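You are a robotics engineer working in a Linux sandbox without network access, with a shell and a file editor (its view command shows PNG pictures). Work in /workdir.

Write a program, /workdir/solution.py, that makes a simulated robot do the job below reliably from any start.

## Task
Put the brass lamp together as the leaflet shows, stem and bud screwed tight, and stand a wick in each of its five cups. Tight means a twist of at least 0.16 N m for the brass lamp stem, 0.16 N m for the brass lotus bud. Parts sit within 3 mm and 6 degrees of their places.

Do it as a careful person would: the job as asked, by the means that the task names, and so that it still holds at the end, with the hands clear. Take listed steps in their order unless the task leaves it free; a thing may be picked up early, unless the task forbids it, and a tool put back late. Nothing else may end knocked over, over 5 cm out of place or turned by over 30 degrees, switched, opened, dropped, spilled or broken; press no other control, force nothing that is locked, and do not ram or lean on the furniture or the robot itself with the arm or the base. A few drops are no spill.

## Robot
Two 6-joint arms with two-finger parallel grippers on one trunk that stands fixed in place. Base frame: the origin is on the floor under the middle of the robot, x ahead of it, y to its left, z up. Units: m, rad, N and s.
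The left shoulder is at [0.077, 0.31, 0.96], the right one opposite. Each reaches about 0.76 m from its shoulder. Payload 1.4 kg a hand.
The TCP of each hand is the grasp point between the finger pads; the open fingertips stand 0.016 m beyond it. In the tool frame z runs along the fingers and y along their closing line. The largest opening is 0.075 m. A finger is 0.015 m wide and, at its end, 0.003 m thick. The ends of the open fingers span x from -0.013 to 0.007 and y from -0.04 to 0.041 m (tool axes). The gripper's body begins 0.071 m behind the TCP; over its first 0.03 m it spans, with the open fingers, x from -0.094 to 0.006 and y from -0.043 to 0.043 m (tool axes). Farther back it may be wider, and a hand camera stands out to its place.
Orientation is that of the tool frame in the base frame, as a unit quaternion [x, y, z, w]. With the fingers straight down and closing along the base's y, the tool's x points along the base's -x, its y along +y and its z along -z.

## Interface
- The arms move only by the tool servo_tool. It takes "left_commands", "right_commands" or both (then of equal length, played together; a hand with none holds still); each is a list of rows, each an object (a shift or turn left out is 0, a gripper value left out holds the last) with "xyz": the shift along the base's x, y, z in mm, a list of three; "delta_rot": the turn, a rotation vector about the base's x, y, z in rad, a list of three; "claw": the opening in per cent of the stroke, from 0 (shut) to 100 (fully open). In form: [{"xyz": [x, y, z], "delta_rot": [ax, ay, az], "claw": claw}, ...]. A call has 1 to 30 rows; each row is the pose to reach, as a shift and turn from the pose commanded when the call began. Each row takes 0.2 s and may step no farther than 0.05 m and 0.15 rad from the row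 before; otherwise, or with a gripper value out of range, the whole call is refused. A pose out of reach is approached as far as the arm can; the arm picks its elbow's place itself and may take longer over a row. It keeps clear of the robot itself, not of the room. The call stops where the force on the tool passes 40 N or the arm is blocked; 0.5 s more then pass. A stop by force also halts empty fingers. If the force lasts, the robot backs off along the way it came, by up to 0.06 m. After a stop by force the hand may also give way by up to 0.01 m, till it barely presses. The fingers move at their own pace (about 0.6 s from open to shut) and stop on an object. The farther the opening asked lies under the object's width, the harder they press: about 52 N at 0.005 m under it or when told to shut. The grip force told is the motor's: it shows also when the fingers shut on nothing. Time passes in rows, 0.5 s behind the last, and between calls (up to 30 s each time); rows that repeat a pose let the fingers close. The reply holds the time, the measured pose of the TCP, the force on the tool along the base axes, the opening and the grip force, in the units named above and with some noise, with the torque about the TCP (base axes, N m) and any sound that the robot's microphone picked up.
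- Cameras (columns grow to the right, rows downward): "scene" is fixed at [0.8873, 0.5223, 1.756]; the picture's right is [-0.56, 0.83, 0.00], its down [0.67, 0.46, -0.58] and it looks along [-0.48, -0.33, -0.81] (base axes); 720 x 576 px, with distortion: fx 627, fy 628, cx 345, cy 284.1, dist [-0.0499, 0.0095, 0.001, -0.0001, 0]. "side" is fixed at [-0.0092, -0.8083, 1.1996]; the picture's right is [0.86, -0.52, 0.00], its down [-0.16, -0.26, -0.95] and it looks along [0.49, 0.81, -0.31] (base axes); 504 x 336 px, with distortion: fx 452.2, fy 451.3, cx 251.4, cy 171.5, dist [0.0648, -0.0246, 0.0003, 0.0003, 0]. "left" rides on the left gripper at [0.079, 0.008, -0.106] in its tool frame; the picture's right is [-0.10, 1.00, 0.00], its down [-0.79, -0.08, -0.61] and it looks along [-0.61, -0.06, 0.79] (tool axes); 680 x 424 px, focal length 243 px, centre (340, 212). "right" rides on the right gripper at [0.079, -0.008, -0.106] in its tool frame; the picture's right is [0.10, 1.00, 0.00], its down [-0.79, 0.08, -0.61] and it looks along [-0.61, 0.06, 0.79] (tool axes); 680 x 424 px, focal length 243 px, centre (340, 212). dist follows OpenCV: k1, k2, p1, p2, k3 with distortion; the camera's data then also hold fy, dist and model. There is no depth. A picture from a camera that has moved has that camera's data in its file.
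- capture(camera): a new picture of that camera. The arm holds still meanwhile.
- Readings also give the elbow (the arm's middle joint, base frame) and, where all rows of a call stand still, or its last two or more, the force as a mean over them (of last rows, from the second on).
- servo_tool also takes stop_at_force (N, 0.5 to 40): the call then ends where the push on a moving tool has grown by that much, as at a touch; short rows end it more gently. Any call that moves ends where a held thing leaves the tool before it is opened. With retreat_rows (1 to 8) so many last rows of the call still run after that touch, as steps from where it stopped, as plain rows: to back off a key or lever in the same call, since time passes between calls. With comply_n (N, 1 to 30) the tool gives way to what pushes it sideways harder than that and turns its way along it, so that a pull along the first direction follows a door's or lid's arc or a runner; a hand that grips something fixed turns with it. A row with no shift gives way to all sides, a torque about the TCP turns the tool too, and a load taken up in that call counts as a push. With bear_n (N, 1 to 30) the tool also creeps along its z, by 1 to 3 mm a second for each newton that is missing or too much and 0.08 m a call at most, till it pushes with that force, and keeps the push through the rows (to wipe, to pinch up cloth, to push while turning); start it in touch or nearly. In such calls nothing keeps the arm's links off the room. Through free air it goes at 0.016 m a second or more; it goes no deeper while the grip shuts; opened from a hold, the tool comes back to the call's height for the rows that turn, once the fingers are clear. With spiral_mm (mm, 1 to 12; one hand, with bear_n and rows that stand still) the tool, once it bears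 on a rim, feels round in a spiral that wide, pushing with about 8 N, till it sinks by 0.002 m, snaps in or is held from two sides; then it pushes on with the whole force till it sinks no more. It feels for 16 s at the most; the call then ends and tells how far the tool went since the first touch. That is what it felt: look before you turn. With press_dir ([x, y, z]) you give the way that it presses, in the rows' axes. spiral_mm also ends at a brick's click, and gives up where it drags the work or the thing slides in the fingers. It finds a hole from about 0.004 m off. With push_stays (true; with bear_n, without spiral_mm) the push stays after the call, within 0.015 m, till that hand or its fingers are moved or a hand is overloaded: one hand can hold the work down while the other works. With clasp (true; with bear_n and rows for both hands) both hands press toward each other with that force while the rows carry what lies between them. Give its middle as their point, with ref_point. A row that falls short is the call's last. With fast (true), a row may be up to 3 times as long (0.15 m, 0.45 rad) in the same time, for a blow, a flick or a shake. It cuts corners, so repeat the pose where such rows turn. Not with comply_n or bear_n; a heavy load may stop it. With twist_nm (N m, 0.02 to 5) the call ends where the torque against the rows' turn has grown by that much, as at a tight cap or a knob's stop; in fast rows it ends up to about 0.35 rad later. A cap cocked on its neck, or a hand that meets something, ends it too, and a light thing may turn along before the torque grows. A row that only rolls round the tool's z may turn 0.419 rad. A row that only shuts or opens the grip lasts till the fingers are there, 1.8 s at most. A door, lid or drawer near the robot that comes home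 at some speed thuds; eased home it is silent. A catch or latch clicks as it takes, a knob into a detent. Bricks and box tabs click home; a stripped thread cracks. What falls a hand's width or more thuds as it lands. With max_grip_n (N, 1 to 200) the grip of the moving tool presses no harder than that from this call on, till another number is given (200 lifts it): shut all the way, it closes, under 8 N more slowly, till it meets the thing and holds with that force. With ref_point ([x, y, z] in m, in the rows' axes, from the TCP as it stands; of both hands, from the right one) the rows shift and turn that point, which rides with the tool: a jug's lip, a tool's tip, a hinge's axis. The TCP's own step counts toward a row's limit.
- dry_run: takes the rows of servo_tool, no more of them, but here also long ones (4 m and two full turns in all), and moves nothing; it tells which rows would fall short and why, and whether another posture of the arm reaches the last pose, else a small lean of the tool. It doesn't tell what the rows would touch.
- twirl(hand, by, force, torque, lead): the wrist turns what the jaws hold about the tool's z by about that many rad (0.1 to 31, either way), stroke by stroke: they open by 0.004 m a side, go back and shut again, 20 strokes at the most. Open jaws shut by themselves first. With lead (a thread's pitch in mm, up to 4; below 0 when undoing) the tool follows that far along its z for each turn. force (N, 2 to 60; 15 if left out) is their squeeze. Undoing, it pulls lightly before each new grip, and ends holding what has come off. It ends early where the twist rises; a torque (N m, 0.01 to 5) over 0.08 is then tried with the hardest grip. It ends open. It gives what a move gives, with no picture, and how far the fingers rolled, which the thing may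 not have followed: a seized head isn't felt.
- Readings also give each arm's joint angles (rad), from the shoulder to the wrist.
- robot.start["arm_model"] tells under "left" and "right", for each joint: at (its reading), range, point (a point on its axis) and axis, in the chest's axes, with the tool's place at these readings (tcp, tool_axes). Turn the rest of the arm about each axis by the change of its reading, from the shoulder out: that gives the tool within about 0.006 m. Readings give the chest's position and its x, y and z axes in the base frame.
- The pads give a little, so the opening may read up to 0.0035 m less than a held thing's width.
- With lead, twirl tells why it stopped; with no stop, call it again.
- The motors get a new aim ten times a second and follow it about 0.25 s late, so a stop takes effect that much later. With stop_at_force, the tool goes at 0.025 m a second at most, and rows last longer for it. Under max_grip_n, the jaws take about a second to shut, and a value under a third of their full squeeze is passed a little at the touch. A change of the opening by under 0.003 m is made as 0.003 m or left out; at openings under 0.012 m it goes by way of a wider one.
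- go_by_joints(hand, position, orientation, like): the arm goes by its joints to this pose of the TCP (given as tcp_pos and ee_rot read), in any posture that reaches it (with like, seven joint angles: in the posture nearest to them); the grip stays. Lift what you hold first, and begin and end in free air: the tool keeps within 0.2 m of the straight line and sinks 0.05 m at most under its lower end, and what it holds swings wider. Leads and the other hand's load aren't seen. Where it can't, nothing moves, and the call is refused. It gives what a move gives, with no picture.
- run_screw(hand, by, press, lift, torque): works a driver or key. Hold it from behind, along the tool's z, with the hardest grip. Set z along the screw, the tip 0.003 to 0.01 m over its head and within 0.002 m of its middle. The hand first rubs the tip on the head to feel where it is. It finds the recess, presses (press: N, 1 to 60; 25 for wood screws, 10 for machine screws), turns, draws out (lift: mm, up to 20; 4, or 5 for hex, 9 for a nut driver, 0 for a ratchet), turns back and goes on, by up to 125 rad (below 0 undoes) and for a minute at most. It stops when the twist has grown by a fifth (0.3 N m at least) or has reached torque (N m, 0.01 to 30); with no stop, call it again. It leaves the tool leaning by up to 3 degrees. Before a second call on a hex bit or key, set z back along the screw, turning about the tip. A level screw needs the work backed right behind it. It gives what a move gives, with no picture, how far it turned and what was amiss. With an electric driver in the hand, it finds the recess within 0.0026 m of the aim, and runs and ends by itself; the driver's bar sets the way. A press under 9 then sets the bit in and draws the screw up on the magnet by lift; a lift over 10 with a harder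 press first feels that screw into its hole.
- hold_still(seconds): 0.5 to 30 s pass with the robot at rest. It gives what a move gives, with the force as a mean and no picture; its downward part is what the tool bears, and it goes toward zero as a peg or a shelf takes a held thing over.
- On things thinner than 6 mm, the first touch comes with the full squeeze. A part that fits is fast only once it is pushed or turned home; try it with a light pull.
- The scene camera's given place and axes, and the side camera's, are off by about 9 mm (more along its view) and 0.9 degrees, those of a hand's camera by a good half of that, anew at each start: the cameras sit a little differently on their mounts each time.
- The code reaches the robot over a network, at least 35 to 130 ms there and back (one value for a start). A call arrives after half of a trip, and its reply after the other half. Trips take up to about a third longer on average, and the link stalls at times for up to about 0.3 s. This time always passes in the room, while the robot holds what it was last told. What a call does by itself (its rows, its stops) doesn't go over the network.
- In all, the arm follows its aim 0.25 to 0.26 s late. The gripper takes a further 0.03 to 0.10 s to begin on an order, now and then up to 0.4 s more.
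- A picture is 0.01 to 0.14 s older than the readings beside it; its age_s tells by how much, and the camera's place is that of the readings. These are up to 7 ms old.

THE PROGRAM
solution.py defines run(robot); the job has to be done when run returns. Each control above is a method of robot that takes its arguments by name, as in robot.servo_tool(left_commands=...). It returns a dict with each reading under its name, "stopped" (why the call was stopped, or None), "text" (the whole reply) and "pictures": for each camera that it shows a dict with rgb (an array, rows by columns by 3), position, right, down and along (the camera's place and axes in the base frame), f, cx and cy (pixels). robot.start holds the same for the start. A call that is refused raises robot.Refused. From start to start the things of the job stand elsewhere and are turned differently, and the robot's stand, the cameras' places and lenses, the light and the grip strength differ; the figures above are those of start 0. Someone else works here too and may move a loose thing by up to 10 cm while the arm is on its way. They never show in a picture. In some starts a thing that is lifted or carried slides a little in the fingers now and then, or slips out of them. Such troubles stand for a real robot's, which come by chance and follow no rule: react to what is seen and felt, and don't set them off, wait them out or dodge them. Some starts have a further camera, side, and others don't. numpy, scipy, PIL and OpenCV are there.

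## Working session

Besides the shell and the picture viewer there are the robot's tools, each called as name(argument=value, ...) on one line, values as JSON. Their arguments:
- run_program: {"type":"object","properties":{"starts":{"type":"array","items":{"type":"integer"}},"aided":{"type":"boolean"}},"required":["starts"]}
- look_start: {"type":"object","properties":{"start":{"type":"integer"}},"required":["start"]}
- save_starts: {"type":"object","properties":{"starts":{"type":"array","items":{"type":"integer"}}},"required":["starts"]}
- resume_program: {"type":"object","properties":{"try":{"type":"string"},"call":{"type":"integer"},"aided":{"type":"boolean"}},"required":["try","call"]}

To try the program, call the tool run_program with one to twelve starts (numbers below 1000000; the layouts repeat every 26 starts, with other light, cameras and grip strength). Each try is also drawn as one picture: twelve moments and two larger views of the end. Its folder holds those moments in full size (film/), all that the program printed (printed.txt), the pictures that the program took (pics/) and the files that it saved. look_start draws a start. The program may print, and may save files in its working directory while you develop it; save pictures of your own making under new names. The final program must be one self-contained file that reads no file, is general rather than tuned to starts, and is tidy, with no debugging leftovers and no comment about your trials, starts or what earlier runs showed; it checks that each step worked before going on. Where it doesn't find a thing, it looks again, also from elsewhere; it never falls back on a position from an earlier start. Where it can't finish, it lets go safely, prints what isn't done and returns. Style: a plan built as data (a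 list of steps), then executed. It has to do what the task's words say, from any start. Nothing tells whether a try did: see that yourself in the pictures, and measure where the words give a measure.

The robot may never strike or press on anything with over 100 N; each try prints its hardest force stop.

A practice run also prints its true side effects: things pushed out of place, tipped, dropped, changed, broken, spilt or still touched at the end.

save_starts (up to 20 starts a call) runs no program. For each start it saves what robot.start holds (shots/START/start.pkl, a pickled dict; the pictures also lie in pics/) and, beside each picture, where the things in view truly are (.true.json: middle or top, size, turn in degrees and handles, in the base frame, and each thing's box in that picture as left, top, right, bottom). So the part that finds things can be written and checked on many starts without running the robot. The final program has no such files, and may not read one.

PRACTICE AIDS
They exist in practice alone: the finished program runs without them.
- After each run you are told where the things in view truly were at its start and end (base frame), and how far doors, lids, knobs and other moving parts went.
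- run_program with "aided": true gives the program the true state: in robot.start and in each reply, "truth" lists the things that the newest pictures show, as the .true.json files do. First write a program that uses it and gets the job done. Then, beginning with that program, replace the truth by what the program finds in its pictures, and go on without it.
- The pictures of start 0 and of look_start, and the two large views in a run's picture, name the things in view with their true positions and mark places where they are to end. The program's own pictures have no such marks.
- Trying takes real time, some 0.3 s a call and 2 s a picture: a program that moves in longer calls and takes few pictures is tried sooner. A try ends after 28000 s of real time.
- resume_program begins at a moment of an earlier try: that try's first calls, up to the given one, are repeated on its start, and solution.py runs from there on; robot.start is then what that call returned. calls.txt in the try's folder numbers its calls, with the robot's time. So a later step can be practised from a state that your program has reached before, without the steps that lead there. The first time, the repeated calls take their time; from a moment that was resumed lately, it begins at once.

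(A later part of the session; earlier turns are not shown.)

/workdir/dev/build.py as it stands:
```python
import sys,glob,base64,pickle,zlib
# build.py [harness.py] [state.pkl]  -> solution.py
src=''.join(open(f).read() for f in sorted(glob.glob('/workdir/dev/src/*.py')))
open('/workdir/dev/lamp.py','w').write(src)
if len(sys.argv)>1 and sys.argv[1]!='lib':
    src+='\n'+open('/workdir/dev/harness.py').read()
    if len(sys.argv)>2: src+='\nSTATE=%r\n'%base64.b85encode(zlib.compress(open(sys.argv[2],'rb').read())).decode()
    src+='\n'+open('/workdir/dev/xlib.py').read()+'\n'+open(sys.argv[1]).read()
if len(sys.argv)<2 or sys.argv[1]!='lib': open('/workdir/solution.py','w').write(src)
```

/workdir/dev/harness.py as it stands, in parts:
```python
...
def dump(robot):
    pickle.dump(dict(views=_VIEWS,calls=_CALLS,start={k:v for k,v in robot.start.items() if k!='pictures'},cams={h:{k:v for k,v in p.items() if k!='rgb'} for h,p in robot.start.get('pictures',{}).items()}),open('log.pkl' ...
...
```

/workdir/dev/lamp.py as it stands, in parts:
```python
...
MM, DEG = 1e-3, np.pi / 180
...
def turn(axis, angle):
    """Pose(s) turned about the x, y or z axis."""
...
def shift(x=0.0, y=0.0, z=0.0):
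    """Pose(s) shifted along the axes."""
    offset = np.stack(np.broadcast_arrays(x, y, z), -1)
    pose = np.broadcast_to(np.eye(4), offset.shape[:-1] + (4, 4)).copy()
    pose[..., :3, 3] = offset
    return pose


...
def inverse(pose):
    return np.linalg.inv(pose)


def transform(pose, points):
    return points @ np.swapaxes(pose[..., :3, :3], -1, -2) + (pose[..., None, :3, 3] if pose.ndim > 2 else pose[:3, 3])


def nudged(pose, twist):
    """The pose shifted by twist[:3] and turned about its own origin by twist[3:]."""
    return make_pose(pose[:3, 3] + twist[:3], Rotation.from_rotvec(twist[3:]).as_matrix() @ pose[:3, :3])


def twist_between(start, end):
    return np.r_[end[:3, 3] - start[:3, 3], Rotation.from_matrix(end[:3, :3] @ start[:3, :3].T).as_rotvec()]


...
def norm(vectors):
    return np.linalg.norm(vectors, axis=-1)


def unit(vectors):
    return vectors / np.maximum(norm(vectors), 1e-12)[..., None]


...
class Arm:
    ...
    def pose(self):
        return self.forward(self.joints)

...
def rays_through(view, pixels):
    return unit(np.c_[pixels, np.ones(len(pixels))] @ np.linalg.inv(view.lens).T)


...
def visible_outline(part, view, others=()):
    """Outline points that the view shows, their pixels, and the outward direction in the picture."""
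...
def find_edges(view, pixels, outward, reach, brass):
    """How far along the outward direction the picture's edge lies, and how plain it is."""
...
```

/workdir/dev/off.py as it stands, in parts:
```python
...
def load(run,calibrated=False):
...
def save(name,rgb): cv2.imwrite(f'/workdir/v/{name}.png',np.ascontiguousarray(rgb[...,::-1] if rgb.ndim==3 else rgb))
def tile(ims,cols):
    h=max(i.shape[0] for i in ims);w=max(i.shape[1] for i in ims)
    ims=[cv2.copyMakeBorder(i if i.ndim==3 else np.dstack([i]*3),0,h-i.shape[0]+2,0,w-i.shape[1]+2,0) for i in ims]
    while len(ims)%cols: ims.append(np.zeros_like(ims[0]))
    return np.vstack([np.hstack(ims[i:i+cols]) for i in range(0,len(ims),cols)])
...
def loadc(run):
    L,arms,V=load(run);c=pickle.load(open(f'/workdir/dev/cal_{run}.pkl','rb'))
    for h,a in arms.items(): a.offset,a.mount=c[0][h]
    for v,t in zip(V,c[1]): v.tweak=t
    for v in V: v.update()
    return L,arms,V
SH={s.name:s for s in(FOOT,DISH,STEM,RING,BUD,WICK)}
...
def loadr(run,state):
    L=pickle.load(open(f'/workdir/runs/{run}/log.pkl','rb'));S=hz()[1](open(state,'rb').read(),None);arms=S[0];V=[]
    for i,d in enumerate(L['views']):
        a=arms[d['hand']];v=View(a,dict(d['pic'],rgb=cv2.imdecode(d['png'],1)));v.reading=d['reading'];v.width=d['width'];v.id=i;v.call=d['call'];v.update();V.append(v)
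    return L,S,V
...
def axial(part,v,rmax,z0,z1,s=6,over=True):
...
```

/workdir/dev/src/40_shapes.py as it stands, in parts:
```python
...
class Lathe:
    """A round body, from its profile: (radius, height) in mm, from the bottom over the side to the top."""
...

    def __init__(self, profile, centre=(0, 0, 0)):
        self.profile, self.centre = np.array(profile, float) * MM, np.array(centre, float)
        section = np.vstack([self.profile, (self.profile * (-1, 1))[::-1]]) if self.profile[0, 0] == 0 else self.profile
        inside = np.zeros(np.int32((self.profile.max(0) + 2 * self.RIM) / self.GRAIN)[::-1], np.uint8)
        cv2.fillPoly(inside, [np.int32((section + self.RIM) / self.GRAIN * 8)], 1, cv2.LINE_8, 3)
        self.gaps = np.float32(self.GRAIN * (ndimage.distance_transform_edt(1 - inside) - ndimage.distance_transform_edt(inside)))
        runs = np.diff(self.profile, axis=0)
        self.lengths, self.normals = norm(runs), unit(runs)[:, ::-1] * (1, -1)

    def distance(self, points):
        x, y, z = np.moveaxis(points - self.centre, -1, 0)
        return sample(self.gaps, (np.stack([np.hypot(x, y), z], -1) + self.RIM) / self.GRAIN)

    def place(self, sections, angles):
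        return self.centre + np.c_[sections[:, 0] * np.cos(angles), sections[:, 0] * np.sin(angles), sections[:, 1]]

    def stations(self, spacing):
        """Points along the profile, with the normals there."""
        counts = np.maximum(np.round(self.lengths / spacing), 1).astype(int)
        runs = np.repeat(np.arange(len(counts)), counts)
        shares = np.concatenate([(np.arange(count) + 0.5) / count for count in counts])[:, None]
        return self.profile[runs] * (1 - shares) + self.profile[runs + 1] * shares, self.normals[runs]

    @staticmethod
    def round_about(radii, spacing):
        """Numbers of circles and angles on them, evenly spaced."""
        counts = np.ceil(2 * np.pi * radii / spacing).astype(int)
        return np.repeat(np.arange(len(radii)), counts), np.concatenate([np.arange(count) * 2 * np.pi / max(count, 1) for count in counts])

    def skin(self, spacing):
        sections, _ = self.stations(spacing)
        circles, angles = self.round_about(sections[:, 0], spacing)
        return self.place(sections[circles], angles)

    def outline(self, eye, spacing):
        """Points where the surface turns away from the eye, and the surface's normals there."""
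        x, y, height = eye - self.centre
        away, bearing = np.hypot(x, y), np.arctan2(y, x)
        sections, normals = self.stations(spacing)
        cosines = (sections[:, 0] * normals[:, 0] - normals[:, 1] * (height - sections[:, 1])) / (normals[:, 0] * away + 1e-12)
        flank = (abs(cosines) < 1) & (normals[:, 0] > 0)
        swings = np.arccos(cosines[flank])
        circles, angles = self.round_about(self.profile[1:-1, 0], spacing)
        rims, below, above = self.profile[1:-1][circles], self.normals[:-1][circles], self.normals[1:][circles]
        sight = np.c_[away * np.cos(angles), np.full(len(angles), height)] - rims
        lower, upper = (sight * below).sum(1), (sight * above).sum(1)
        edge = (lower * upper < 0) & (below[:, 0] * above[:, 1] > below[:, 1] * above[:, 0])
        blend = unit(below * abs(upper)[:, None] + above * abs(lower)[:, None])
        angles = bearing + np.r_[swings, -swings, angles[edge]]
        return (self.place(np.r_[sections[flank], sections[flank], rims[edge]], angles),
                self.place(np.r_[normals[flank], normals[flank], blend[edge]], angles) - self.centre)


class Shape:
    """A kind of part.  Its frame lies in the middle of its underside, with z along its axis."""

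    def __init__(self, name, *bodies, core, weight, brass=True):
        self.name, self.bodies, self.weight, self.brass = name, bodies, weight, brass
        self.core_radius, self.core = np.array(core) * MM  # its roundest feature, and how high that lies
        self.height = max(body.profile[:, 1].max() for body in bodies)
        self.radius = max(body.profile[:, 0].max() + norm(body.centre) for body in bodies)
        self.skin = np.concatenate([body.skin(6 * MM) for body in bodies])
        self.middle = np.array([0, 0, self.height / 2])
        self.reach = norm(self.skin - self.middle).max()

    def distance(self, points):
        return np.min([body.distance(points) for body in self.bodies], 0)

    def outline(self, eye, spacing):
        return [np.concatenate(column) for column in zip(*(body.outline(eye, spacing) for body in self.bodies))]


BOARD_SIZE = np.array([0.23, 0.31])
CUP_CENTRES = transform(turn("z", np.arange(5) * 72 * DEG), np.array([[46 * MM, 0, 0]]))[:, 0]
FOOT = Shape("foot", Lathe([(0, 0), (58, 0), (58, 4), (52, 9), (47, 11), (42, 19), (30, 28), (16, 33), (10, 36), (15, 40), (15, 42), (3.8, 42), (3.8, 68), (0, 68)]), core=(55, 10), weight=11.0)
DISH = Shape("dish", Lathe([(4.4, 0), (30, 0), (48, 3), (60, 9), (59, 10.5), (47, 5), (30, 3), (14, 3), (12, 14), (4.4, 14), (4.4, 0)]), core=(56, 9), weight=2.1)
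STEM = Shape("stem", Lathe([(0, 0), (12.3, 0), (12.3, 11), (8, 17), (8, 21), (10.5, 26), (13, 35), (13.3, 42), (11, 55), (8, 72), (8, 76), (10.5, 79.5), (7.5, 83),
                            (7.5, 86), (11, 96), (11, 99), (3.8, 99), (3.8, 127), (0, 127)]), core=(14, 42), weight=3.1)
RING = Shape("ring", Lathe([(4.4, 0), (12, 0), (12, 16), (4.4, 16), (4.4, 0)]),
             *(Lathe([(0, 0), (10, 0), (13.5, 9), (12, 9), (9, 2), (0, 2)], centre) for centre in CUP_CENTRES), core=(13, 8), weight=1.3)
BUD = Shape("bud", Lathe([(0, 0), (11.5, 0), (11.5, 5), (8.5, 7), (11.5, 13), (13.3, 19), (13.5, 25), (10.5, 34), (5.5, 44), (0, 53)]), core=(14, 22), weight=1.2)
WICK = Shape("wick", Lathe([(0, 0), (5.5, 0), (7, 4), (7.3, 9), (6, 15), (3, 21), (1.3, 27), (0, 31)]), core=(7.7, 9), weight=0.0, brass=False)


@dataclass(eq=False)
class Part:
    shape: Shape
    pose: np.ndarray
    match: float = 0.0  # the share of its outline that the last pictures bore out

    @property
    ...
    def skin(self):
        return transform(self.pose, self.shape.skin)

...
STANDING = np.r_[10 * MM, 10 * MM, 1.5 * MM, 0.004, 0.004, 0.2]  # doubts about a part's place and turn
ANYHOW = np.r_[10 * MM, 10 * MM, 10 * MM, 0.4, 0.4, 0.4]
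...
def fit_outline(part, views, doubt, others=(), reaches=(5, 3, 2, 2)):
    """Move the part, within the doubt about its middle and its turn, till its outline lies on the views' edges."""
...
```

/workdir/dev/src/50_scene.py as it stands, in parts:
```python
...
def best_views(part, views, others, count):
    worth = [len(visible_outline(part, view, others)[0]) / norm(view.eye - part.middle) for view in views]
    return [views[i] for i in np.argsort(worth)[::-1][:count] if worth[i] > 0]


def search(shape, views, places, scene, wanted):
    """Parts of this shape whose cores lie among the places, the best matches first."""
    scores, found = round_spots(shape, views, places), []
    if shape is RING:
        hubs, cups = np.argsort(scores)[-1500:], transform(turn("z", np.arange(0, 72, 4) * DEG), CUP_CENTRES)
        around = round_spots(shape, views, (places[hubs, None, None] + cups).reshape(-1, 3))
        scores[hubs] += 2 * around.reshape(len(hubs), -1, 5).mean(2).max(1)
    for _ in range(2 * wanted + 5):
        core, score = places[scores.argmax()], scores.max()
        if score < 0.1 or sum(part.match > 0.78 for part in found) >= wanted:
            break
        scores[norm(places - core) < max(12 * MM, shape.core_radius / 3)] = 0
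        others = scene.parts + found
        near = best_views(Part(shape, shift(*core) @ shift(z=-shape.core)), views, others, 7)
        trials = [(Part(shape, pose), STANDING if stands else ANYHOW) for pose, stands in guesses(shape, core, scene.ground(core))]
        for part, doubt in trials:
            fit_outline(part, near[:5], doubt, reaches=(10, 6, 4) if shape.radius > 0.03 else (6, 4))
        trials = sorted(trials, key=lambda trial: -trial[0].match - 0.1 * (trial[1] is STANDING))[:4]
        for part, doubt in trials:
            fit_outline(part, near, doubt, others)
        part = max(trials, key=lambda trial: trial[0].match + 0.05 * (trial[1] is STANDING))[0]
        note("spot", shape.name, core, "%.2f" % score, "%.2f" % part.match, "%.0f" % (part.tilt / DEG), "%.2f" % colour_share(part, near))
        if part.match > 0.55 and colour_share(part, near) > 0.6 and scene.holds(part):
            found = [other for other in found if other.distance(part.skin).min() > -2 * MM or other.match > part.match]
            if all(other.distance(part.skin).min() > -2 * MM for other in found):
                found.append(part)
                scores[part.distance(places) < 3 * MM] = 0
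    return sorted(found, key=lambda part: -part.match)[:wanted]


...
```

View /workdir/v/a.png

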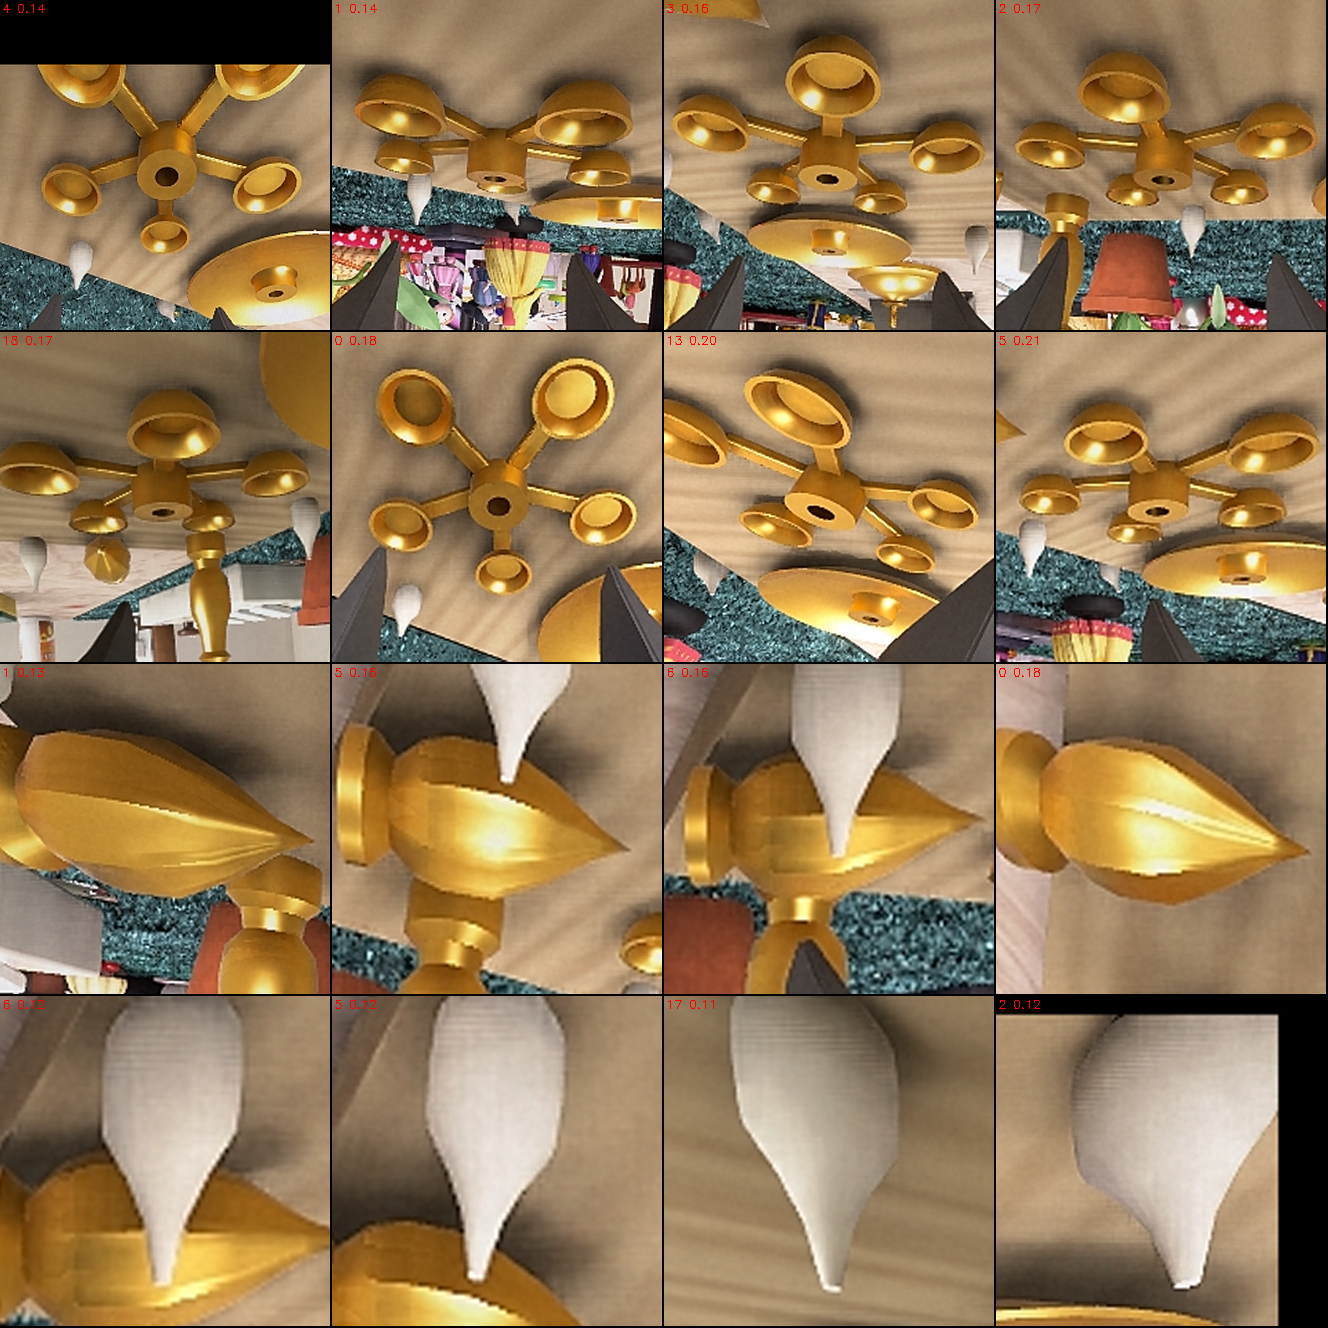

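```bash
cd /workdir/dev && python - <<'E'
p='src/40_shapes.py';s=open(p).read()
s=s.replace('''    def __init__(self, profile, centre=(0, 0, 0)):
        self.profile, self.centre = np.array(profile, float) * MM, np.array(centre, float)
''','''    def __init__(self, *profile):
        self.profile = np.array(profile, float) * MM
''')
s=s.replace("np.moveaxis(points - self.centre, -1, 0)","np.moveaxis(points, -1, 0)")
s=s.replace('''    def place(self, sections, angles):
        return self.centre + np.c_''','''    @staticmethod
    def place(sections, angles):
        return np.c_''')
s=s.replace("x, y, height = eye - self.centre","x, y, height = eye").replace("blend[edge]], angles) - self.centre)","blend[edge]], angles))")
a=s.index('class Shape:');b=s.index('@dataclass(eq=False)')
s=s[:a]+'''class Shape:
    """A kind of part, made of round bodies at their poses.  Its frame lies in the middle of its underside."""

    def __init__(self, name, bodies, core, weight, holds=(), brass=True):
        self.name, self.weight, self.brass = name, weight, brass
        self.bodies = bodies if isinstance(bodies, list) else [(bodies, np.eye(4))]
        self.core_radius, self.core = np.array(core) * MM  # its roundest feature, and how high that lies
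        self.holds = np.array(holds) * MM  # where the pads may take it: height and width
        self.skin = np.concatenate([transform(pose, body.skin(6 * MM)) for body, pose in self.bodies])
        self.height = max(pose[2, 3] + pose[2, 2] * body.profile[:, 1].max() for body, pose in self.bodies)
        self.radius, self.middle = norm(self.skin[:, :2]).max(), np.array([0, 0, self.height / 2])
        self.reach = norm(self.skin - self.middle).max()

    def distance(self, points):
        return np.min([body.distance((points - pose[:3, 3]) @ pose[:3, :3]) for body, pose in self.bodies], 0)

    def outline(self, eye, spacing):
        pieces = [(body.outline((eye - pose[:3, 3]) @ pose[:3, :3], spacing), pose) for body, pose in self.bodies]
        return (np.concatenate([transform(pose, points) for (points, _), pose in pieces]),
                np.concatenate([normals @ pose[:3, :3].T for (_, normals), pose in pieces]))


BOARD_SIZE = np.array([0.23, 0.31])
CUPS = turn("z", np.arange(5) * 72 * DEG) @ shift(46 * MM)
FOOT = Shape("foot", Lathe((0, 0), (58, 0), (58, 4), (52, 9), (47, 11), (42, 19), (30, 28), (16, 33), (10, 36), (15, 40), (15, 42), (3.8, 42), (3.8, 68), (0, 68)), core=(55, 10), weight=11.0)
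DISH = Shape("dish", Lathe((5.5, 0), (30, 0), (48, 3), (60, 9), (59, 10.5), (47, 5), (30, 3), (14, 3), (12.5, 14), (5.5, 14), (5.5, 0)), core=(56, 9), weight=2.1)
STEM = Shape("stem", Lathe((0, 0), (12.3, 0), (12.3, 11), (8, 17), (8, 21), (10.5, 26), (13, 35), (13.3, 42), (11, 55), (8, 72), (8, 76), (10.5, 79.5), (7.5, 83),
                           (7.5, 86), (11, 96), (11, 99), (3.8, 99), (3.8, 127), (0, 127)), core=(14, 42), weight=3.1)
HUB = Lathe((4.4, 0), (11, 0), (11, 16), (4.4, 16), (4.4, 0))
CUP = Lathe((0, 0), (10, 0), (12, 3), (13.5, 9), (12, 9), (9, 2), (0, 2))
SPOKE = Lathe((0, 0), (3, 0), (3, 27), (0, 27))
RING = Shape("ring", [(HUB, np.eye(4))] + [(CUP, cup) for cup in CUPS] + [(SPOKE, cup @ shift(-10 * MM, 0, 2.5 * MM) @ turn("y", -90 * DEG)) for cup in CUPS], core=(13, 8), weight=1.3)
BUD = Shape("bud", Lathe((0, 0), (11.5, 0), (11.5, 5), (8.5, 7), (11.5, 13), (13.3, 19), (13.5, 25), (10.5, 34), (5.5, 44), (0, 53)), core=(14, 22), weight=1.2)
WICK = Shape("wick", Lathe((0, 0), (5.5, 0), (7, 4), (7.3, 9), (6, 15), (3, 21), (1.3, 27), (1, 31), (0, 31)), core=(7.7, 9), weight=0.0, brass=False)


'''+s[b:]
open(p,'w').write(s)
p='src/50_scene.py';s=open(p).read()
s=s.replace("DEG), CUP_CENTRES)","DEG), CUPS[:, :3, 3])")
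open(p,'w').write(s)
E
python build.py lib; cat > t4.py <<'E'
from off import *
L,S,V=loadr('014_start8','s8.pkl');arms,P=S[:2]
D=pickle.load(open('det_007_start8.pkl','rb'));P=[Part(SH[n],p) for n,p,m in D if n in SH]
def ax(p,vid,r,z0,z1,s):
    v=V[vid];q=Part(p.shape,p.pose.copy());fit_outline(q,[v],[.0015,.0015,.0015,.01,.01,.02],[o for o in P if o is not p],(4,3,2));return axial(q,v,r,z0,z1,s)
for p in P:
    o=[q for q in P if q is not p];vs=best_views(p,V,o,8);fit_outline(p,vs,STANDING if p.tilt<.1 else ANYHOW,o)
    print(p.shape.name,'%.2f'%p.match,[(v.id,int(np.arcsin(unit(transform(inverse(p.pose),v.eye)-p.shape.middle)[2])/DEG)) for v in vs])
pickle.dump([(p.shape.name,p.pose,p.match) for p in P],open('det14.pkl','wb'))
E
python t4.py
```

```text
foot 0.59 [(21, 31), (20, 16), (19, 31), (16, 16), (4, 15), (0, 20), (1, 4), (11, 13)]
dish 0.61 [(17, 22), (14, 13), (15, 20), (1, 9), (2, 18), (18, 29), (20, 11), (3, 15)]
ring 0.59 [(3, 26), (1, 16), (4, 50), (2, 23), (18, 20), (0, 54), (13, 29), (5, 23)]
stem 0.52 [(3, 8), (4, 21), (0, 30), (1, -4), (8, -1), (18, 0), (5, 8), (12, 4)]
bud 0.68 [(1, 32), (5, 0), (6, 1), (0, 24), (8, -43), (7, 5), (9, -65), (3, -12)]
wick 0.59 [(6, 22), (5, 39), (7, 8), (10, 59), (12, 23), (8, 13), (11, 36), (9, 14)]
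wick 0.76 [(4, 32), (3, 19), (1, 9), (18, 14), (2, 14), (0, 38), (5, 17), (17, 11)]
wick 0.70 [(18, 48), (4, 48), (3, 31), (0, 54), (1, 34), (17, 41), (15, 37), (13, 39)]
wick 0.56 [(17, 28), (2, 30), (15, 21), (16, 31), (14, 17), (4, 32), (1, 9), (0, 40)]
wick 0.58 [(12, 12), (13, -16), (11, 6), (3, -37), (14, 1), (15, -17), (8, -19), (9, -32)]
```

```bash
cd /workdir/dev && cat > t5.py <<'E'
from off import *
L,S,V=loadr('014_start8','s8.pkl')
P=[Part(SH[n],p) for n,p,m in pickle.load(open('det14.pkl','rb'))]
def ax(p,vid,r,z0,z1,s):
    v=V[vid];q=Part(p.shape,p.pose.copy());fit_outline(q,[v],[.002,.002,.002,.01,.01,.02],[o for o in P if o is not p],(5,4,3,2));print(p.shape.name,vid,(twist_between(p.pose,q.pose)*1e3).round(1),'%.2f'%q.match);return axial(q,v,r,z0,z1,s)
a=np.hstack([ax(P[0],20,65,-15,75,5),ax(P[1],17,65,-45,45,5)])
b=[ax(P[3],3,18,-5,132,5),ax(P[3],8,18,-5,132,5),ax(P[4],5,17,-5,58,10),np.vstack([ax(P[5],7,10,-2,33,10),ax(P[5],8,10,-2,33,10)]),np.vstack([ax(P[2],1,38,-15,25,5),ax(P[2],18,38,-15,25,5),ax(P[2],3,38,-15,25,5)])]
H=max(i.shape[0] for i in b);b=np.hstack([np.pad(i,((0,H-len(i)),(0,0),(0,0))) for i in b])
save('a',tile([a],1));W=max(a.shape[1],b.shape[1]);save('a',np.vstack([np.pad(i,((0,0),(0,W-i.shape[1]),(0,0))) for i in(a,b)]))
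E
python t5.py
```

```text
foot 20 [  0.5  -0.2  -0.8  -3.8 -20.1 -11.3] 0.42
dish 17 [-0.2 -0.4 -0.3 -2.1  0.1  1.8] 0.82
stem 3 [ -0.1  -0.2  -0.6  -4.2  10.4 -21.8] 0.64
stem 8 [  0.1  -2.7  -0.8 -10.   -2.3   1.2] 0.90
bud 5 [-0.5 -1.   0.4 -2.  -0.5 -8.1] 0.88
wick 7 [-2.1  0.4 -0.8  4.4  1.5  0. ] 0.89
wick 8 [-0.3 -4.3  0.3  0.9  7.4 -0.2] 0.89
ring 1 [ 0.4 -0.3 -1.  -1.3 -1.2 -5.1] 0.72
ring 18 [-1.2 -0.7 -0.4 -5.8  3.9 -0.6] 0.81
ring 3 [ 0.3  0.2 -0.6 -1.8  1.2  1.8] 0.74
```

View /workdir/v/a.png

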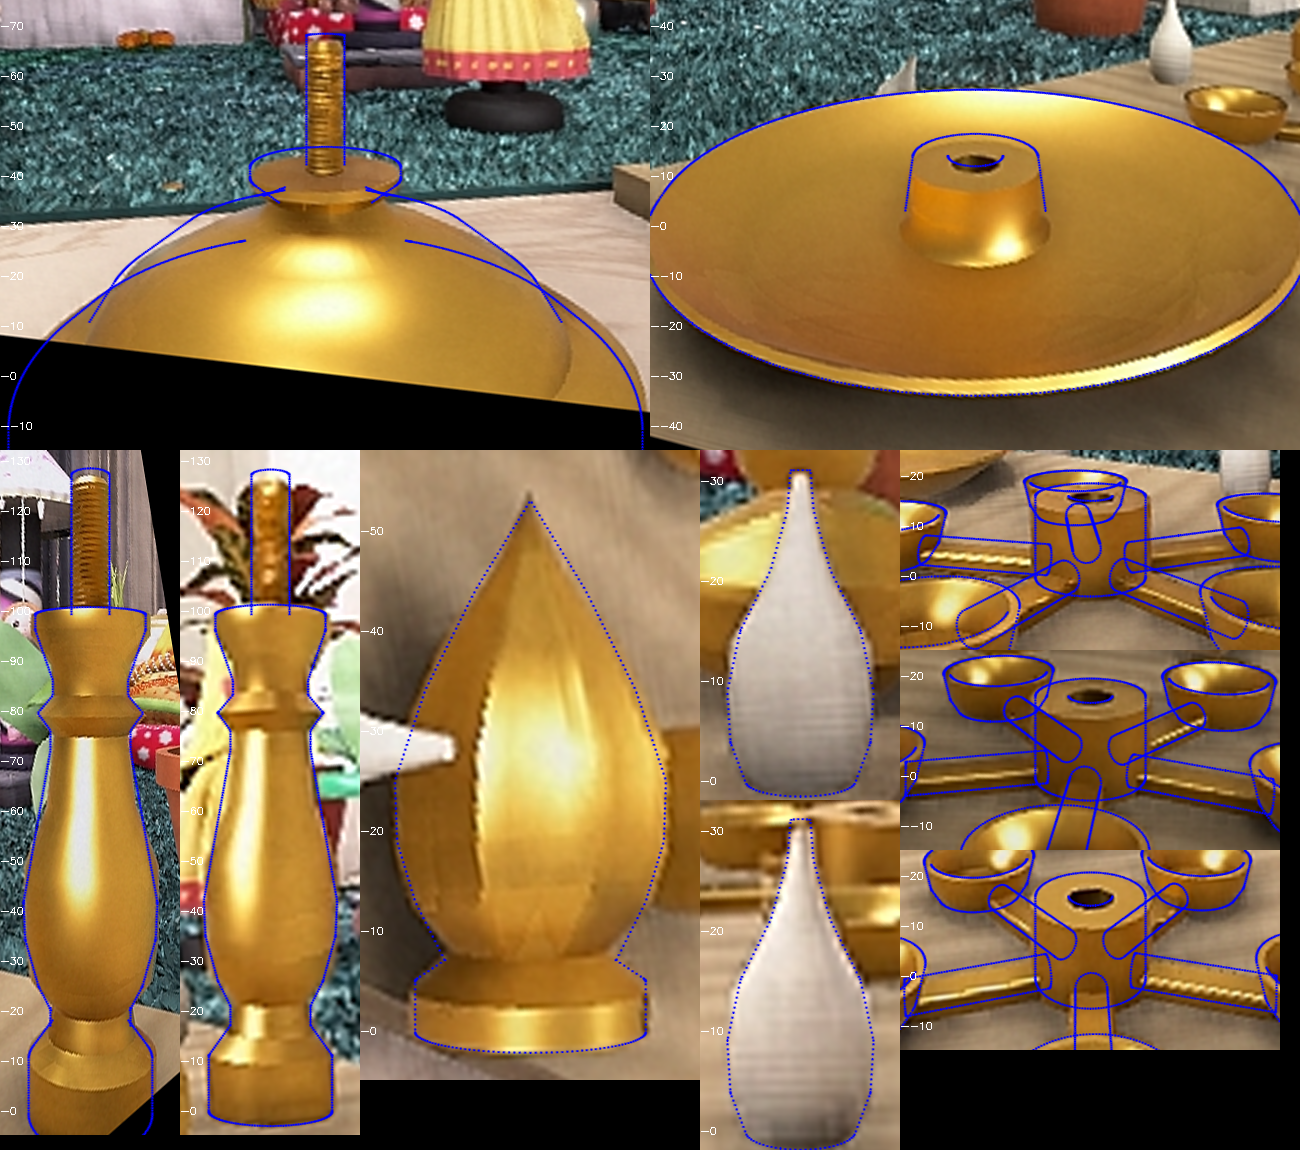

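```bash
cd /workdir/dev && cat > prof.py <<'E'
from off import *
from scipy.optimize import least_squares
from scipy.sparse import lil_matrix
def polysd(prof,pts):
    q=np.c_[np.hypot(pts[:,0],pts[:,1]),pts[:,2]];a,b=prof[:-1],prof[1:];d=b-a
    t=np.clip(((q[:,None]-a)*d).sum(2)/(d*d).sum(1),0,1);dist=norm(q[:,None]-a-t[...,None]*d).min(1)
    cr=((a[:,1]>q[:,1:])!=(b[:,1]>q[:,1:]))&(q[:,:1]<a[:,0]+(q[:,1:]-a[:,1])*d[:,0]/(d[:,1]+1e-15))
    return dist*np.where(cr.sum(1)%2,-1,1)
def optimise(make,x0,sig,groups,brass=True,iters=(4,3,2,2,1.5),tilt=.006):
    "make(x)->[(profile mm,pose)];groups: list of (pose,views,others,tiltdoubt)"
    x=np.array(x0,float);sig=np.broadcast_to(sig,x.shape);poses=[g[0].copy() for g in groups];sh=[np.zeros((len(g[1]),3)) for g in groups]
    for it,reach in enumerate(iters):
        shape=Shape('x',[(Lathe(*p),T) for p,T in make(x)],(1,1),0,brass=brass);obs=[]
        for k,g in enumerate(groups):
            for i,v in enumerate(g[1]):
                p=Part(shape,shift(*sh[k][i])@poses[k]);pts,px,out,_=visible_outline(p,v,g[2])
                if len(pts)<8: continue
                miss,plain=find_edges(v,px,out,reach,brass);ok=(plain>.03)&(abs(miss)<reach)
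                e=(px+miss[:,None]*out)[ok];rays=rays_through(v,e)@v.camera[:3,:3].T;rng=((pts[ok]-v.eye)*rays).sum(1)
                obs.append((k,i,v.eye+rays*rng[:,None],243/rng*np.minimum(plain[ok]/.06,1)))
        n=len(x);G=len(groups)
        def res(z):
            bodies=[(np.array(p,float)*MM,inverse(T)) for p,T in make(z[:n])];r=[]
            Ps=[inverse(nudged(poses[k],z[n+6*k:n+6*k+6]*1e-3)) for k in range(G)]
            for j,(k,i,q,w) in enumerate(obs):
                l=transform(Ps[k],q-z[n+6*G+3*j:n+6*G+3*j+3]*MM);r.append(np.min([polysd(p,transform(T,l)) for p,T in bodies],0)*w/.5)
            r=np.concatenate(r);r=np.sign(r)*np.sqrt(np.log1p(r**2))
            pr=[np.r_[z[n+6*k:n+6*k+3]/10,twist_between(groups[k][0],inverse(Ps[k]))[3:]/[groups[k][3],groups[k][3],.1]] for k in range(G)]
            return np.r_[r,2*(z[:n]-x0)/sig,2*np.concatenate(pr),2*z[n+6*G:]/.7]
        z=least_squares(res,np.r_[x,np.zeros(6*G),np.concatenate([sh[k][i]/MM for k,i,_,_ in obs])],max_nfev=6,diff_step=None).x
        x=z[:n]
        for k in range(G): poses[k]=nudged(poses[k],z[n+6*k:n+6*k+6]*1e-3)
        for j,(k,i,_,_) in enumerate(obs): sh[k][i]=z[n+6*G+3*j:n+6*G+3*j+3]*MM
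    r=res(z)[:sum(len(o[2]) for o in obs)]
    print('pts',len(r),'med %.2f'%np.median(abs(r)*.5),'shift rms',np.sqrt((np.concatenate(sh)**2).mean(0))/MM)
    return x,poses,sh
def free(profile,fixed=()):
    "profile with entries given as strings kept fixed"
    idx=[(i,j) for i,p in enumerate(profile) for j in(0,1) if not isinstance(p[j],str)]
    def build(x):
        P=[[float(a) for a in p] for p in profile]
        for (i,j),v in zip(idx,x): P[i][j]=v
        return P
    return build,np.array([profile[i][j] for i,j in idx],float)
def show(P): return ', '.join('(%g, %g)'%(round(a,1),round(b,1)) for a,b in P)
E
cat > t6.py <<'E'
from prof import *
L,S,V=loadr('014_start8','s8.pkl');V=V+loadc('007_start8')[2][:17]
P=[Part(SH[n],p) for n,p,m in pickle.load(open('det14.pkl','rb'))]
def grp(p,n=9):
    o=[q for q in P if q is not p];up=p.tilt<.1
    T=shift(*p.pose[:3,3])@turn('z',np.arctan2(p.pose[1,0],p.pose[0,0])) if up else p.pose
    return (T,best_views(p,V,o,n),o,.004 if up else .1)
I=np.eye(4)
def job(name):
    if name=='ring':
        def mk(x): return [([(4.4,0),(x[0],0),(x[0],16),(4.4,16),(4.4,0)],I)]+[([(0,0),(x[1],0),(x[2],x[3]),(x[4],x[5]),(x[4]-1.5,x[5]),(9,2),(0,2)],turn('z',k*72*DEG)@shift(x[6]*MM,0,x[9]*MM)) for k in range(5)]+[([(0,0),(x[7],0),(x[7],27),(0,27)],turn('z',k*72*DEG)@shift(.036,0,x[8]*MM)@turn('y',-90*DEG)) for k in range(5)]
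        x,T,sh=optimise(mk,[11,10,12,3,13.5,9,46,3,2.5,0],1.5,[grp(P[2])]);return name,x.round(2),T,sh
    prof,groups={'foot':([('0','0'),(58,'0'),(58,4),(52,8),(47,11),(42,18),(32,25),(18,30),(10,33),(10,36),(15,39),(15,'42'),(3.5,'42'),(3.5,'68'),('0','68')],[0]),
     'dish':([('5.5','0'),('30','0'),(48,3),(60,9),(59,10.5),('47','5'),('30','3'),(14,'3'),(12.5,'14'),('5.5','14'),('5.5','0')],[1]),
     'stem':([('0','0'),(12.3,'0'),(12.3,11),(8,17),(8,21),(10.5,26),(13,35),(13.3,42),(11,55),(8,72),(8,76),(10.5,79.5),(7.5,83),(7.5,86),(11,96),(11,'99'),(3.5,'99'),(3.5,127),('0','127')],[3]),
     'bud':([('0','0'),(11.5,'0'),(11.5,4),(8.5,7.5),(11.5,13),(13.3,19),(13.5,25),(10.5,34),(5.5,44),('0',53)],[4]),
     'wick':([('0','0'),(5.5,'0'),(7,4),(7.3,9),(6.5,14),(3,21),(1.5,26),(1,'31'),('0','31')],[5,6,8,9])}[name]
    b,x0=free(prof);x,T,sh=optimise(lambda x:[(b(x),I)],x0,1.5,[grp(P[i],9 if len(groups)==1 else 6) for i in groups],name!='wick');return name,show(b(x)),T,sh
from multiprocessing import Pool
for n,s,T,sh in Pool(2).map(job,['ring','foot','dish','stem','bud','wick'],1): print(n,s,[t[:3,3] for t in T])
E
export OMP_NUM_THREADS=1 OPENBLAS_NUM_THREADS=1; time python t6.py
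```

```text
pts 1973 med 0.12 shift rms [0.598 0.75  0.405]
pts 917 med 0.14 shift rms [0.546 0.343 0.466]
pts 986 med 0.20 shift rms [0.644 0.523 0.406]
pts 1313 med 0.14 shift rms [0.356 0.41  0.495]
pts 638 med 0.17 shift rms [0.321 0.468 0.36 ]
pts 971 med 0.12 shift rms [0.386 0.496 0.375]
ring [11.74 10.24 11.72  2.78 13.81  8.71 45.97  3.28  1.88  0.84] [array([ 0.401, -0.133,  0.763])]
foot (0, 0), (57.3, 0), (59.3, 4.9), (51.6, 5.8), (45.3, 10.3), (42.4, 19), (31.6, 24.7), (18.2, 30.5), (11.5, 33.1), (11, 37.4), (14.6, 38.4), (13.9, 42), (3.6, 42), (3.4, 68), (0, 68) [array([0.413, 0.178, 0.75 ])]
dish (5.5, 0), (30, 0), (47.9, 3.8), (59.4, 5.8), (58.6, 9.5), (47, 5), (30, 3), (12.9, 3), (12.1, 14), (5.5, 14), (5.5, 0) [array([ 0.437, -0.013,  0.766])]
stem (0, 0), (12.9, 0), (12.7, 11.3), (8.3, 16.2), (8, 21.9), (11.6, 26.5), (13.1, 34.7), (13.4, 44.5), (10.4, 55.6), (7.4, 71.2), (8, 76.8), (11, 79.2), (7.3, 82.5), (7.1, 87.1), (11.5, 95.8), (12.2, 99), (3.5, 99), (3.7, 125.6), (0, 127) [array([ 0.465, -0.213,  0.763])]
bud (0, 0), (11.9, 0), (11.9, 4), (7.8, 8), (12, 13.4), (13.7, 18.6), (13.9, 27.1), (10.5, 35.5), (4.8, 44.5), (0, 53.2) [array([ 0.414, -0.254,  0.775])]
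wick (0, 0), (5.8, 0), (7.2, 3.1), (7.3, 8.9), (6.9, 13.7), (3.3, 20.7), (1.8, 25.5), (0.7, 31), (0, 31) [array([ 0.364, -0.243,  0.763]), array([ 0.484, -0.137,  0.762]), array([ 0.336, -0.022,  0.764]), array([ 0.271, -0.143,  0.759])]
real	0m20.241s
user	0m38.744s
sys	0m0.364s
```

```bash
cd /workdir/dev && python - <<'E'
s=open('prof.py').read()
s=s.replace("np.r_[z[n+6*k:n+6*k+3]/10,","np.r_[twist_between(groups[k][0],inverse(Ps[k]))[:3]/[.01,.01,.0001 if groups[k][3]<.01 else .01],")
open('prof.py','w').write(s)
s=open('t6.py').read()
s=s.replace("T=shift(*p.pose[:3,3])@","T=shift(*p.pose[:2,3],.7496 if p.shape is FOOT else .7635)@")
s=s.replace("(58,'0'),(58,4),(52,8),(47,11),(42,18),(32,25),(18,30),(10,33),(10,36),(15,39),(15,'42')","('58','0'),('58',5),(52,7),(46,10),(42,18),(32,24.7),(18,30.5),(11,33),(10,37),(14.5,39.5),(14.5,'42')")
s=s.replace("(48,3),(60,9),(59,10.5),('47','5')","(48,3.5),(60,9),(58.6,11.5),('47','6')")
s=s.replace("(11,96),(11,'99'),(3.5,'99'),(3.5,127)","(11.5,96),(11.5,'99'),(3.5,'99'),(3.5,'127')")
s=s.replace("print(n,s,[t[:3,3] for t in T])","print(n,s,[t[:3,3] for t in T]);pickle.dump((T,sh),open('prof_%s.pkl'%n,'wb'))")
open('t6.py','w').write(s)
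E
export OMP_NUM_THREADS=1 OPENBLAS_NUM_THREADS=1; time python t6.py
```

```text
pts 1977 med 0.12 shift rms [0.601 0.748 0.493]
pts 954 med 0.10 shift rms [0.435 0.429 0.607]
pts 908 med 0.14 shift rms [0.391 0.708 0.521]
pts 1287 med 0.15 shift rms [0.471 0.47  0.584]
pts 635 med 0.16 shift rms [0.325 0.466 0.355]
pts 969 med 0.13 shift rms [0.359 0.538 0.491]
ring [11.73 10.18 11.71  2.85 13.83  8.78 45.98  3.29  1.79  0.68] [array([ 0.401, -0.133,  0.763])]
foot (0, 0), (58, 0), (58, 6.4), (52, 6.4), (44.6, 9.5), (41.4, 19.6), (31.9, 24.6), (18.3, 31), (11, 32.9), (9.9, 38.1), (15.4, 38.8), (14.1, 42), (3.7, 42), (3.3, 68), (0, 68) [array([0.413, 0.178, 0.75 ])]
dish (5.5, 0), (30, 0), (47.5, 5.5), (59.3, 8), (57.7, 11.8), (47, 6), (30, 3), (13, 3), (11.8, 14), (5.5, 14), (5.5, 0) [array([ 0.437, -0.013,  0.764])]
stem (0, 0), (13, 0), (12.6, 11.2), (8.3, 16.1), (8, 21.7), (11.6, 26.4), (13, 34.6), (13.4, 44.6), (10.3, 55.7), (7.3, 71.3), (8, 76.4), (11, 79.2), (7.2, 82.2), (7.2, 86.8), (11.5, 96), (12.3, 99), (3.6, 99), (3.7, 127), (0, 127) [array([ 0.465, -0.213,  0.763])]
bud (0, 0), (11.9, 0), (11.9, 4), (7.8, 8), (11.9, 13.3), (13.7, 18.5), (13.9, 27.1), (10.5, 35.6), (4.8, 44.4), (0, 53.2) [array([ 0.414, -0.254,  0.775])]
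wick (0, 0), (5.9, 0), (7.2, 3.2), (7.3, 8.9), (6.9, 13.6), (3.3, 20.6), (1.7, 25.5), (0.7, 31), (0, 31) [array([ 0.364, -0.243,  0.763]), array([ 0.483, -0.138,  0.763]), array([ 0.336, -0.022,  0.764]), array([ 0.271, -0.143,  0.759])]
real	0m19.579s
user	0m37.746s
sys	0m0.363s
```

```bash
cd /workdir/dev && python - <<'E'
p='src/40_shapes.py';s=open(p).read()
a=s.index('FOOT = Shape');b=s.index('@dataclass(eq=False)')
s=s[:a]+'''FOOT = Shape("foot", Lathe((0, 0), (58, 0), (58, 6), (51, 7), (45, 9.5), (41.4, 19.4), (32, 24.7), (18.3, 30.8), (10.5, 33), (10, 37),
                           (15, 39), (14.5, 42), (3.6, 42), (3.6, 68), (0, 68)), core=(55, 8), weight=11.0, holds=[(58, 7.5)])
DISH = Shape("dish", Lathe((5, 0), (30, 0), (47.5, 4.8), (59.4, 8.3), (57.8, 11.7), (47, 7), (30, 3), (13.2, 3), (11.9, 14), (5, 14), (5, 0)),
             core=(56, 10), weight=2.1, holds=[(9, 25), (11.5, 25)])
STEM = Shape("stem", Lathe((0, 0), (12.8, 0), (12.7, 11.2), (8.2, 16.1), (8, 21.7), (11.6, 26.4), (13.1, 34.6), (13.4, 44.5), (10.3, 55.7),
                           (7.3, 71.3), (7.9, 76.4), (11, 79.2), (7.2, 82.2), (7.2, 86.8), (11.7, 96), (12, 99), (3.6, 99), (3.6, 127), (0, 127)),
             core=(14, 42), weight=3.1, holds=[(40, 27), (97, 24)])
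HUB = Lathe((4.4, 0), (11.8, 0), (11.8, 16), (4.4, 16), (4.4, 0))
CUP = Lathe((0, 0), (9.6, 0), (11.7, 3.5), (13.8, 9.4), (12, 9.4), (9, 2.5), (0, 2.5))
SPOKE = Lathe((0, 0), (3.3, 0), (3.3, 26), (0, 26))
RING = Shape("ring", [(HUB, np.eye(4))] + [(CUP, cup) for cup in CUPS]
             + [(SPOKE, cup @ shift(-11 * MM, 0, 1.9 * MM) @ turn("y", -90 * DEG)) for cup in CUPS],
             core=(13, 8), weight=1.3, holds=[(11, 24), (13.5, 24)])
BUD = Shape("bud", Lathe((0, 0), (11.9, 0), (11.9, 4), (7.8, 8), (11.9, 13.3), (13.6, 18.5), (13.8, 27), (10.5, 35.6), (4.8, 44.4), (0, 53.2)),
            core=(14, 22), weight=1.2, holds=[(23, 27)])
WICK = Shape("wick", Lathe((0, 0), (5.9, 0), (7.2, 3.2), (7.3, 9), (6.9, 13.6), (3.3, 20.6), (1.7, 25.5), (0.8, 31), (0, 31)),
             core=(7.7, 9), weight=0.0, holds=[(9, 14.6), (12.5, 14.2)], brass=False)


'''+s[b:]
open(p,'w').write(s)
E
python build.py lib; cat > t5.py <<'E'
from off import *
L,S,V=loadr('014_start8','s8.pkl')
P=[Part(SH[n],p) for n,p,m in pickle.load(open('det14.pkl','rb'))]
for p,n in zip(P,['foot','dish','ring','stem','bud','wick']): p.pose=pickle.load(open(f'prof_{n}.pkl','rb'))[0][0]
def ax(p,vid,r,z0,z1,s):
    v=V[vid];q=Part(p.shape,p.pose.copy());fit_outline(q,[v],[.002,.002,.002,.01,.01,.02],[o for o in P if o is not p],(5,4,3,2));print(p.shape.name,vid,(twist_between(p.pose,q.pose)*1e3).round(1),'%.2f'%q.match);return axial(q,v,r,z0,z1,s)
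save('a',tile([ax(P[0],20,65,-15,75,5),ax(P[0],16,65,-15,75,5),ax(P[1],14,65,-30,35,5),ax(P[1],1,65,-30,35,5)],2))
for p in P:
    o=[q for q in P if q is not p];vs=best_views(p,V,o,5);e=[]
    for v in vs:
        q=Part(p.shape,p.pose.copy());fit_outline(q,[v],[.003,.003,.003,.01,.01,.02],o,(5,4,3,2));d=q.middle-p.middle;u=unit(p.middle-v.eye);e.append('%d: %.1f/%.1f %.2f'%(v.id,d@u*1e3,norm(d-u*(d@u))*1e3,q.match))
    print(p.shape.name,' | '.join(e))
E
python t5.py
```

```text
foot 20 [  0.2  -0.8  -1.2  -5.  -15.6 -17.8] 0.77
foot 16 [  2.    0.8  -0.6  -3.9 -13.3  -9.8] 0.90
dish 14 [-0.2 -0.8  0.   1.2 15.6 34.7] 0.76
dish 1 [ 3.1  2.  -0.6 -2.7  6.6  4.1] 0.61
foot 21: 0.6/0.4 0.79 | 20: 0.2/1.4 0.78 | 19: 0.7/1.4 0.76 | 16: 2.2/0.2 0.91 | 4: 0.9/0.4 0.89
dish 17: -0.5/0.2 0.87 | 15: -0.1/0.4 0.81 | 14: 0.3/0.8 0.76 | 1: 3.9/1.2 0.61 | 2: 0.7/1.5 0.81
ring 1: 0.9/1.3 0.87 | 3: 0.8/0.8 0.89 | 2: 0.3/1.0 0.88 | 4: 0.8/0.3 0.83 | 18: 0.6/1.4 0.90
stem 3: -0.7/1.2 0.83 | 4: -0.4/0.7 0.81 | 0: -0.5/0.3 0.84 | 1: 0.6/1.1 0.86 | 8: -1.1/1.5 0.94
bud 1: -0.9/0.3 0.81 | 5: 0.6/1.2 0.95 | 0: -1.3/0.4 0.91 | 6: 0.9/0.3 0.86 | 8: -0.3/0.1 0.88
wick 5: 0.4/0.9 0.94 | 6: 0.6/0.4 0.92 | 7: -0.0/1.4 0.92 | 10: -0.8/0.4 0.92 | 8: -2.3/0.8 0.90
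wick 4: 3.8/0.8 0.88 | 3: 0.3/0.3 0.89 | 18: -0.8/0.9 0.88 | 2: -0.6/1.5 0.83 | 1: 3.5/0.6 0.89
wick 18: 1.0/1.7 0.83 | 4: -0.2/0.2 0.68 | 0: 1.6/0.6 0.69 | 3: -0.4/0.8 0.70 | 15: 1.0/1.2 0.75
wick 17: -0.1/0.5 0.92 | 15: -1.5/0.4 0.88 | 16: 0.1/0.6 0.92 | 14: -1.0/0.9 0.92 | 2: -4.1/0.7 0.72
wick 12: 5.1/0.6 0.77 | 13: 3.5/0.8 0.82 | 11: -0.4/0.3 0.82 | 3: -0.5/1.0 0.75 | 14: 1.4/1.3 0.80
```

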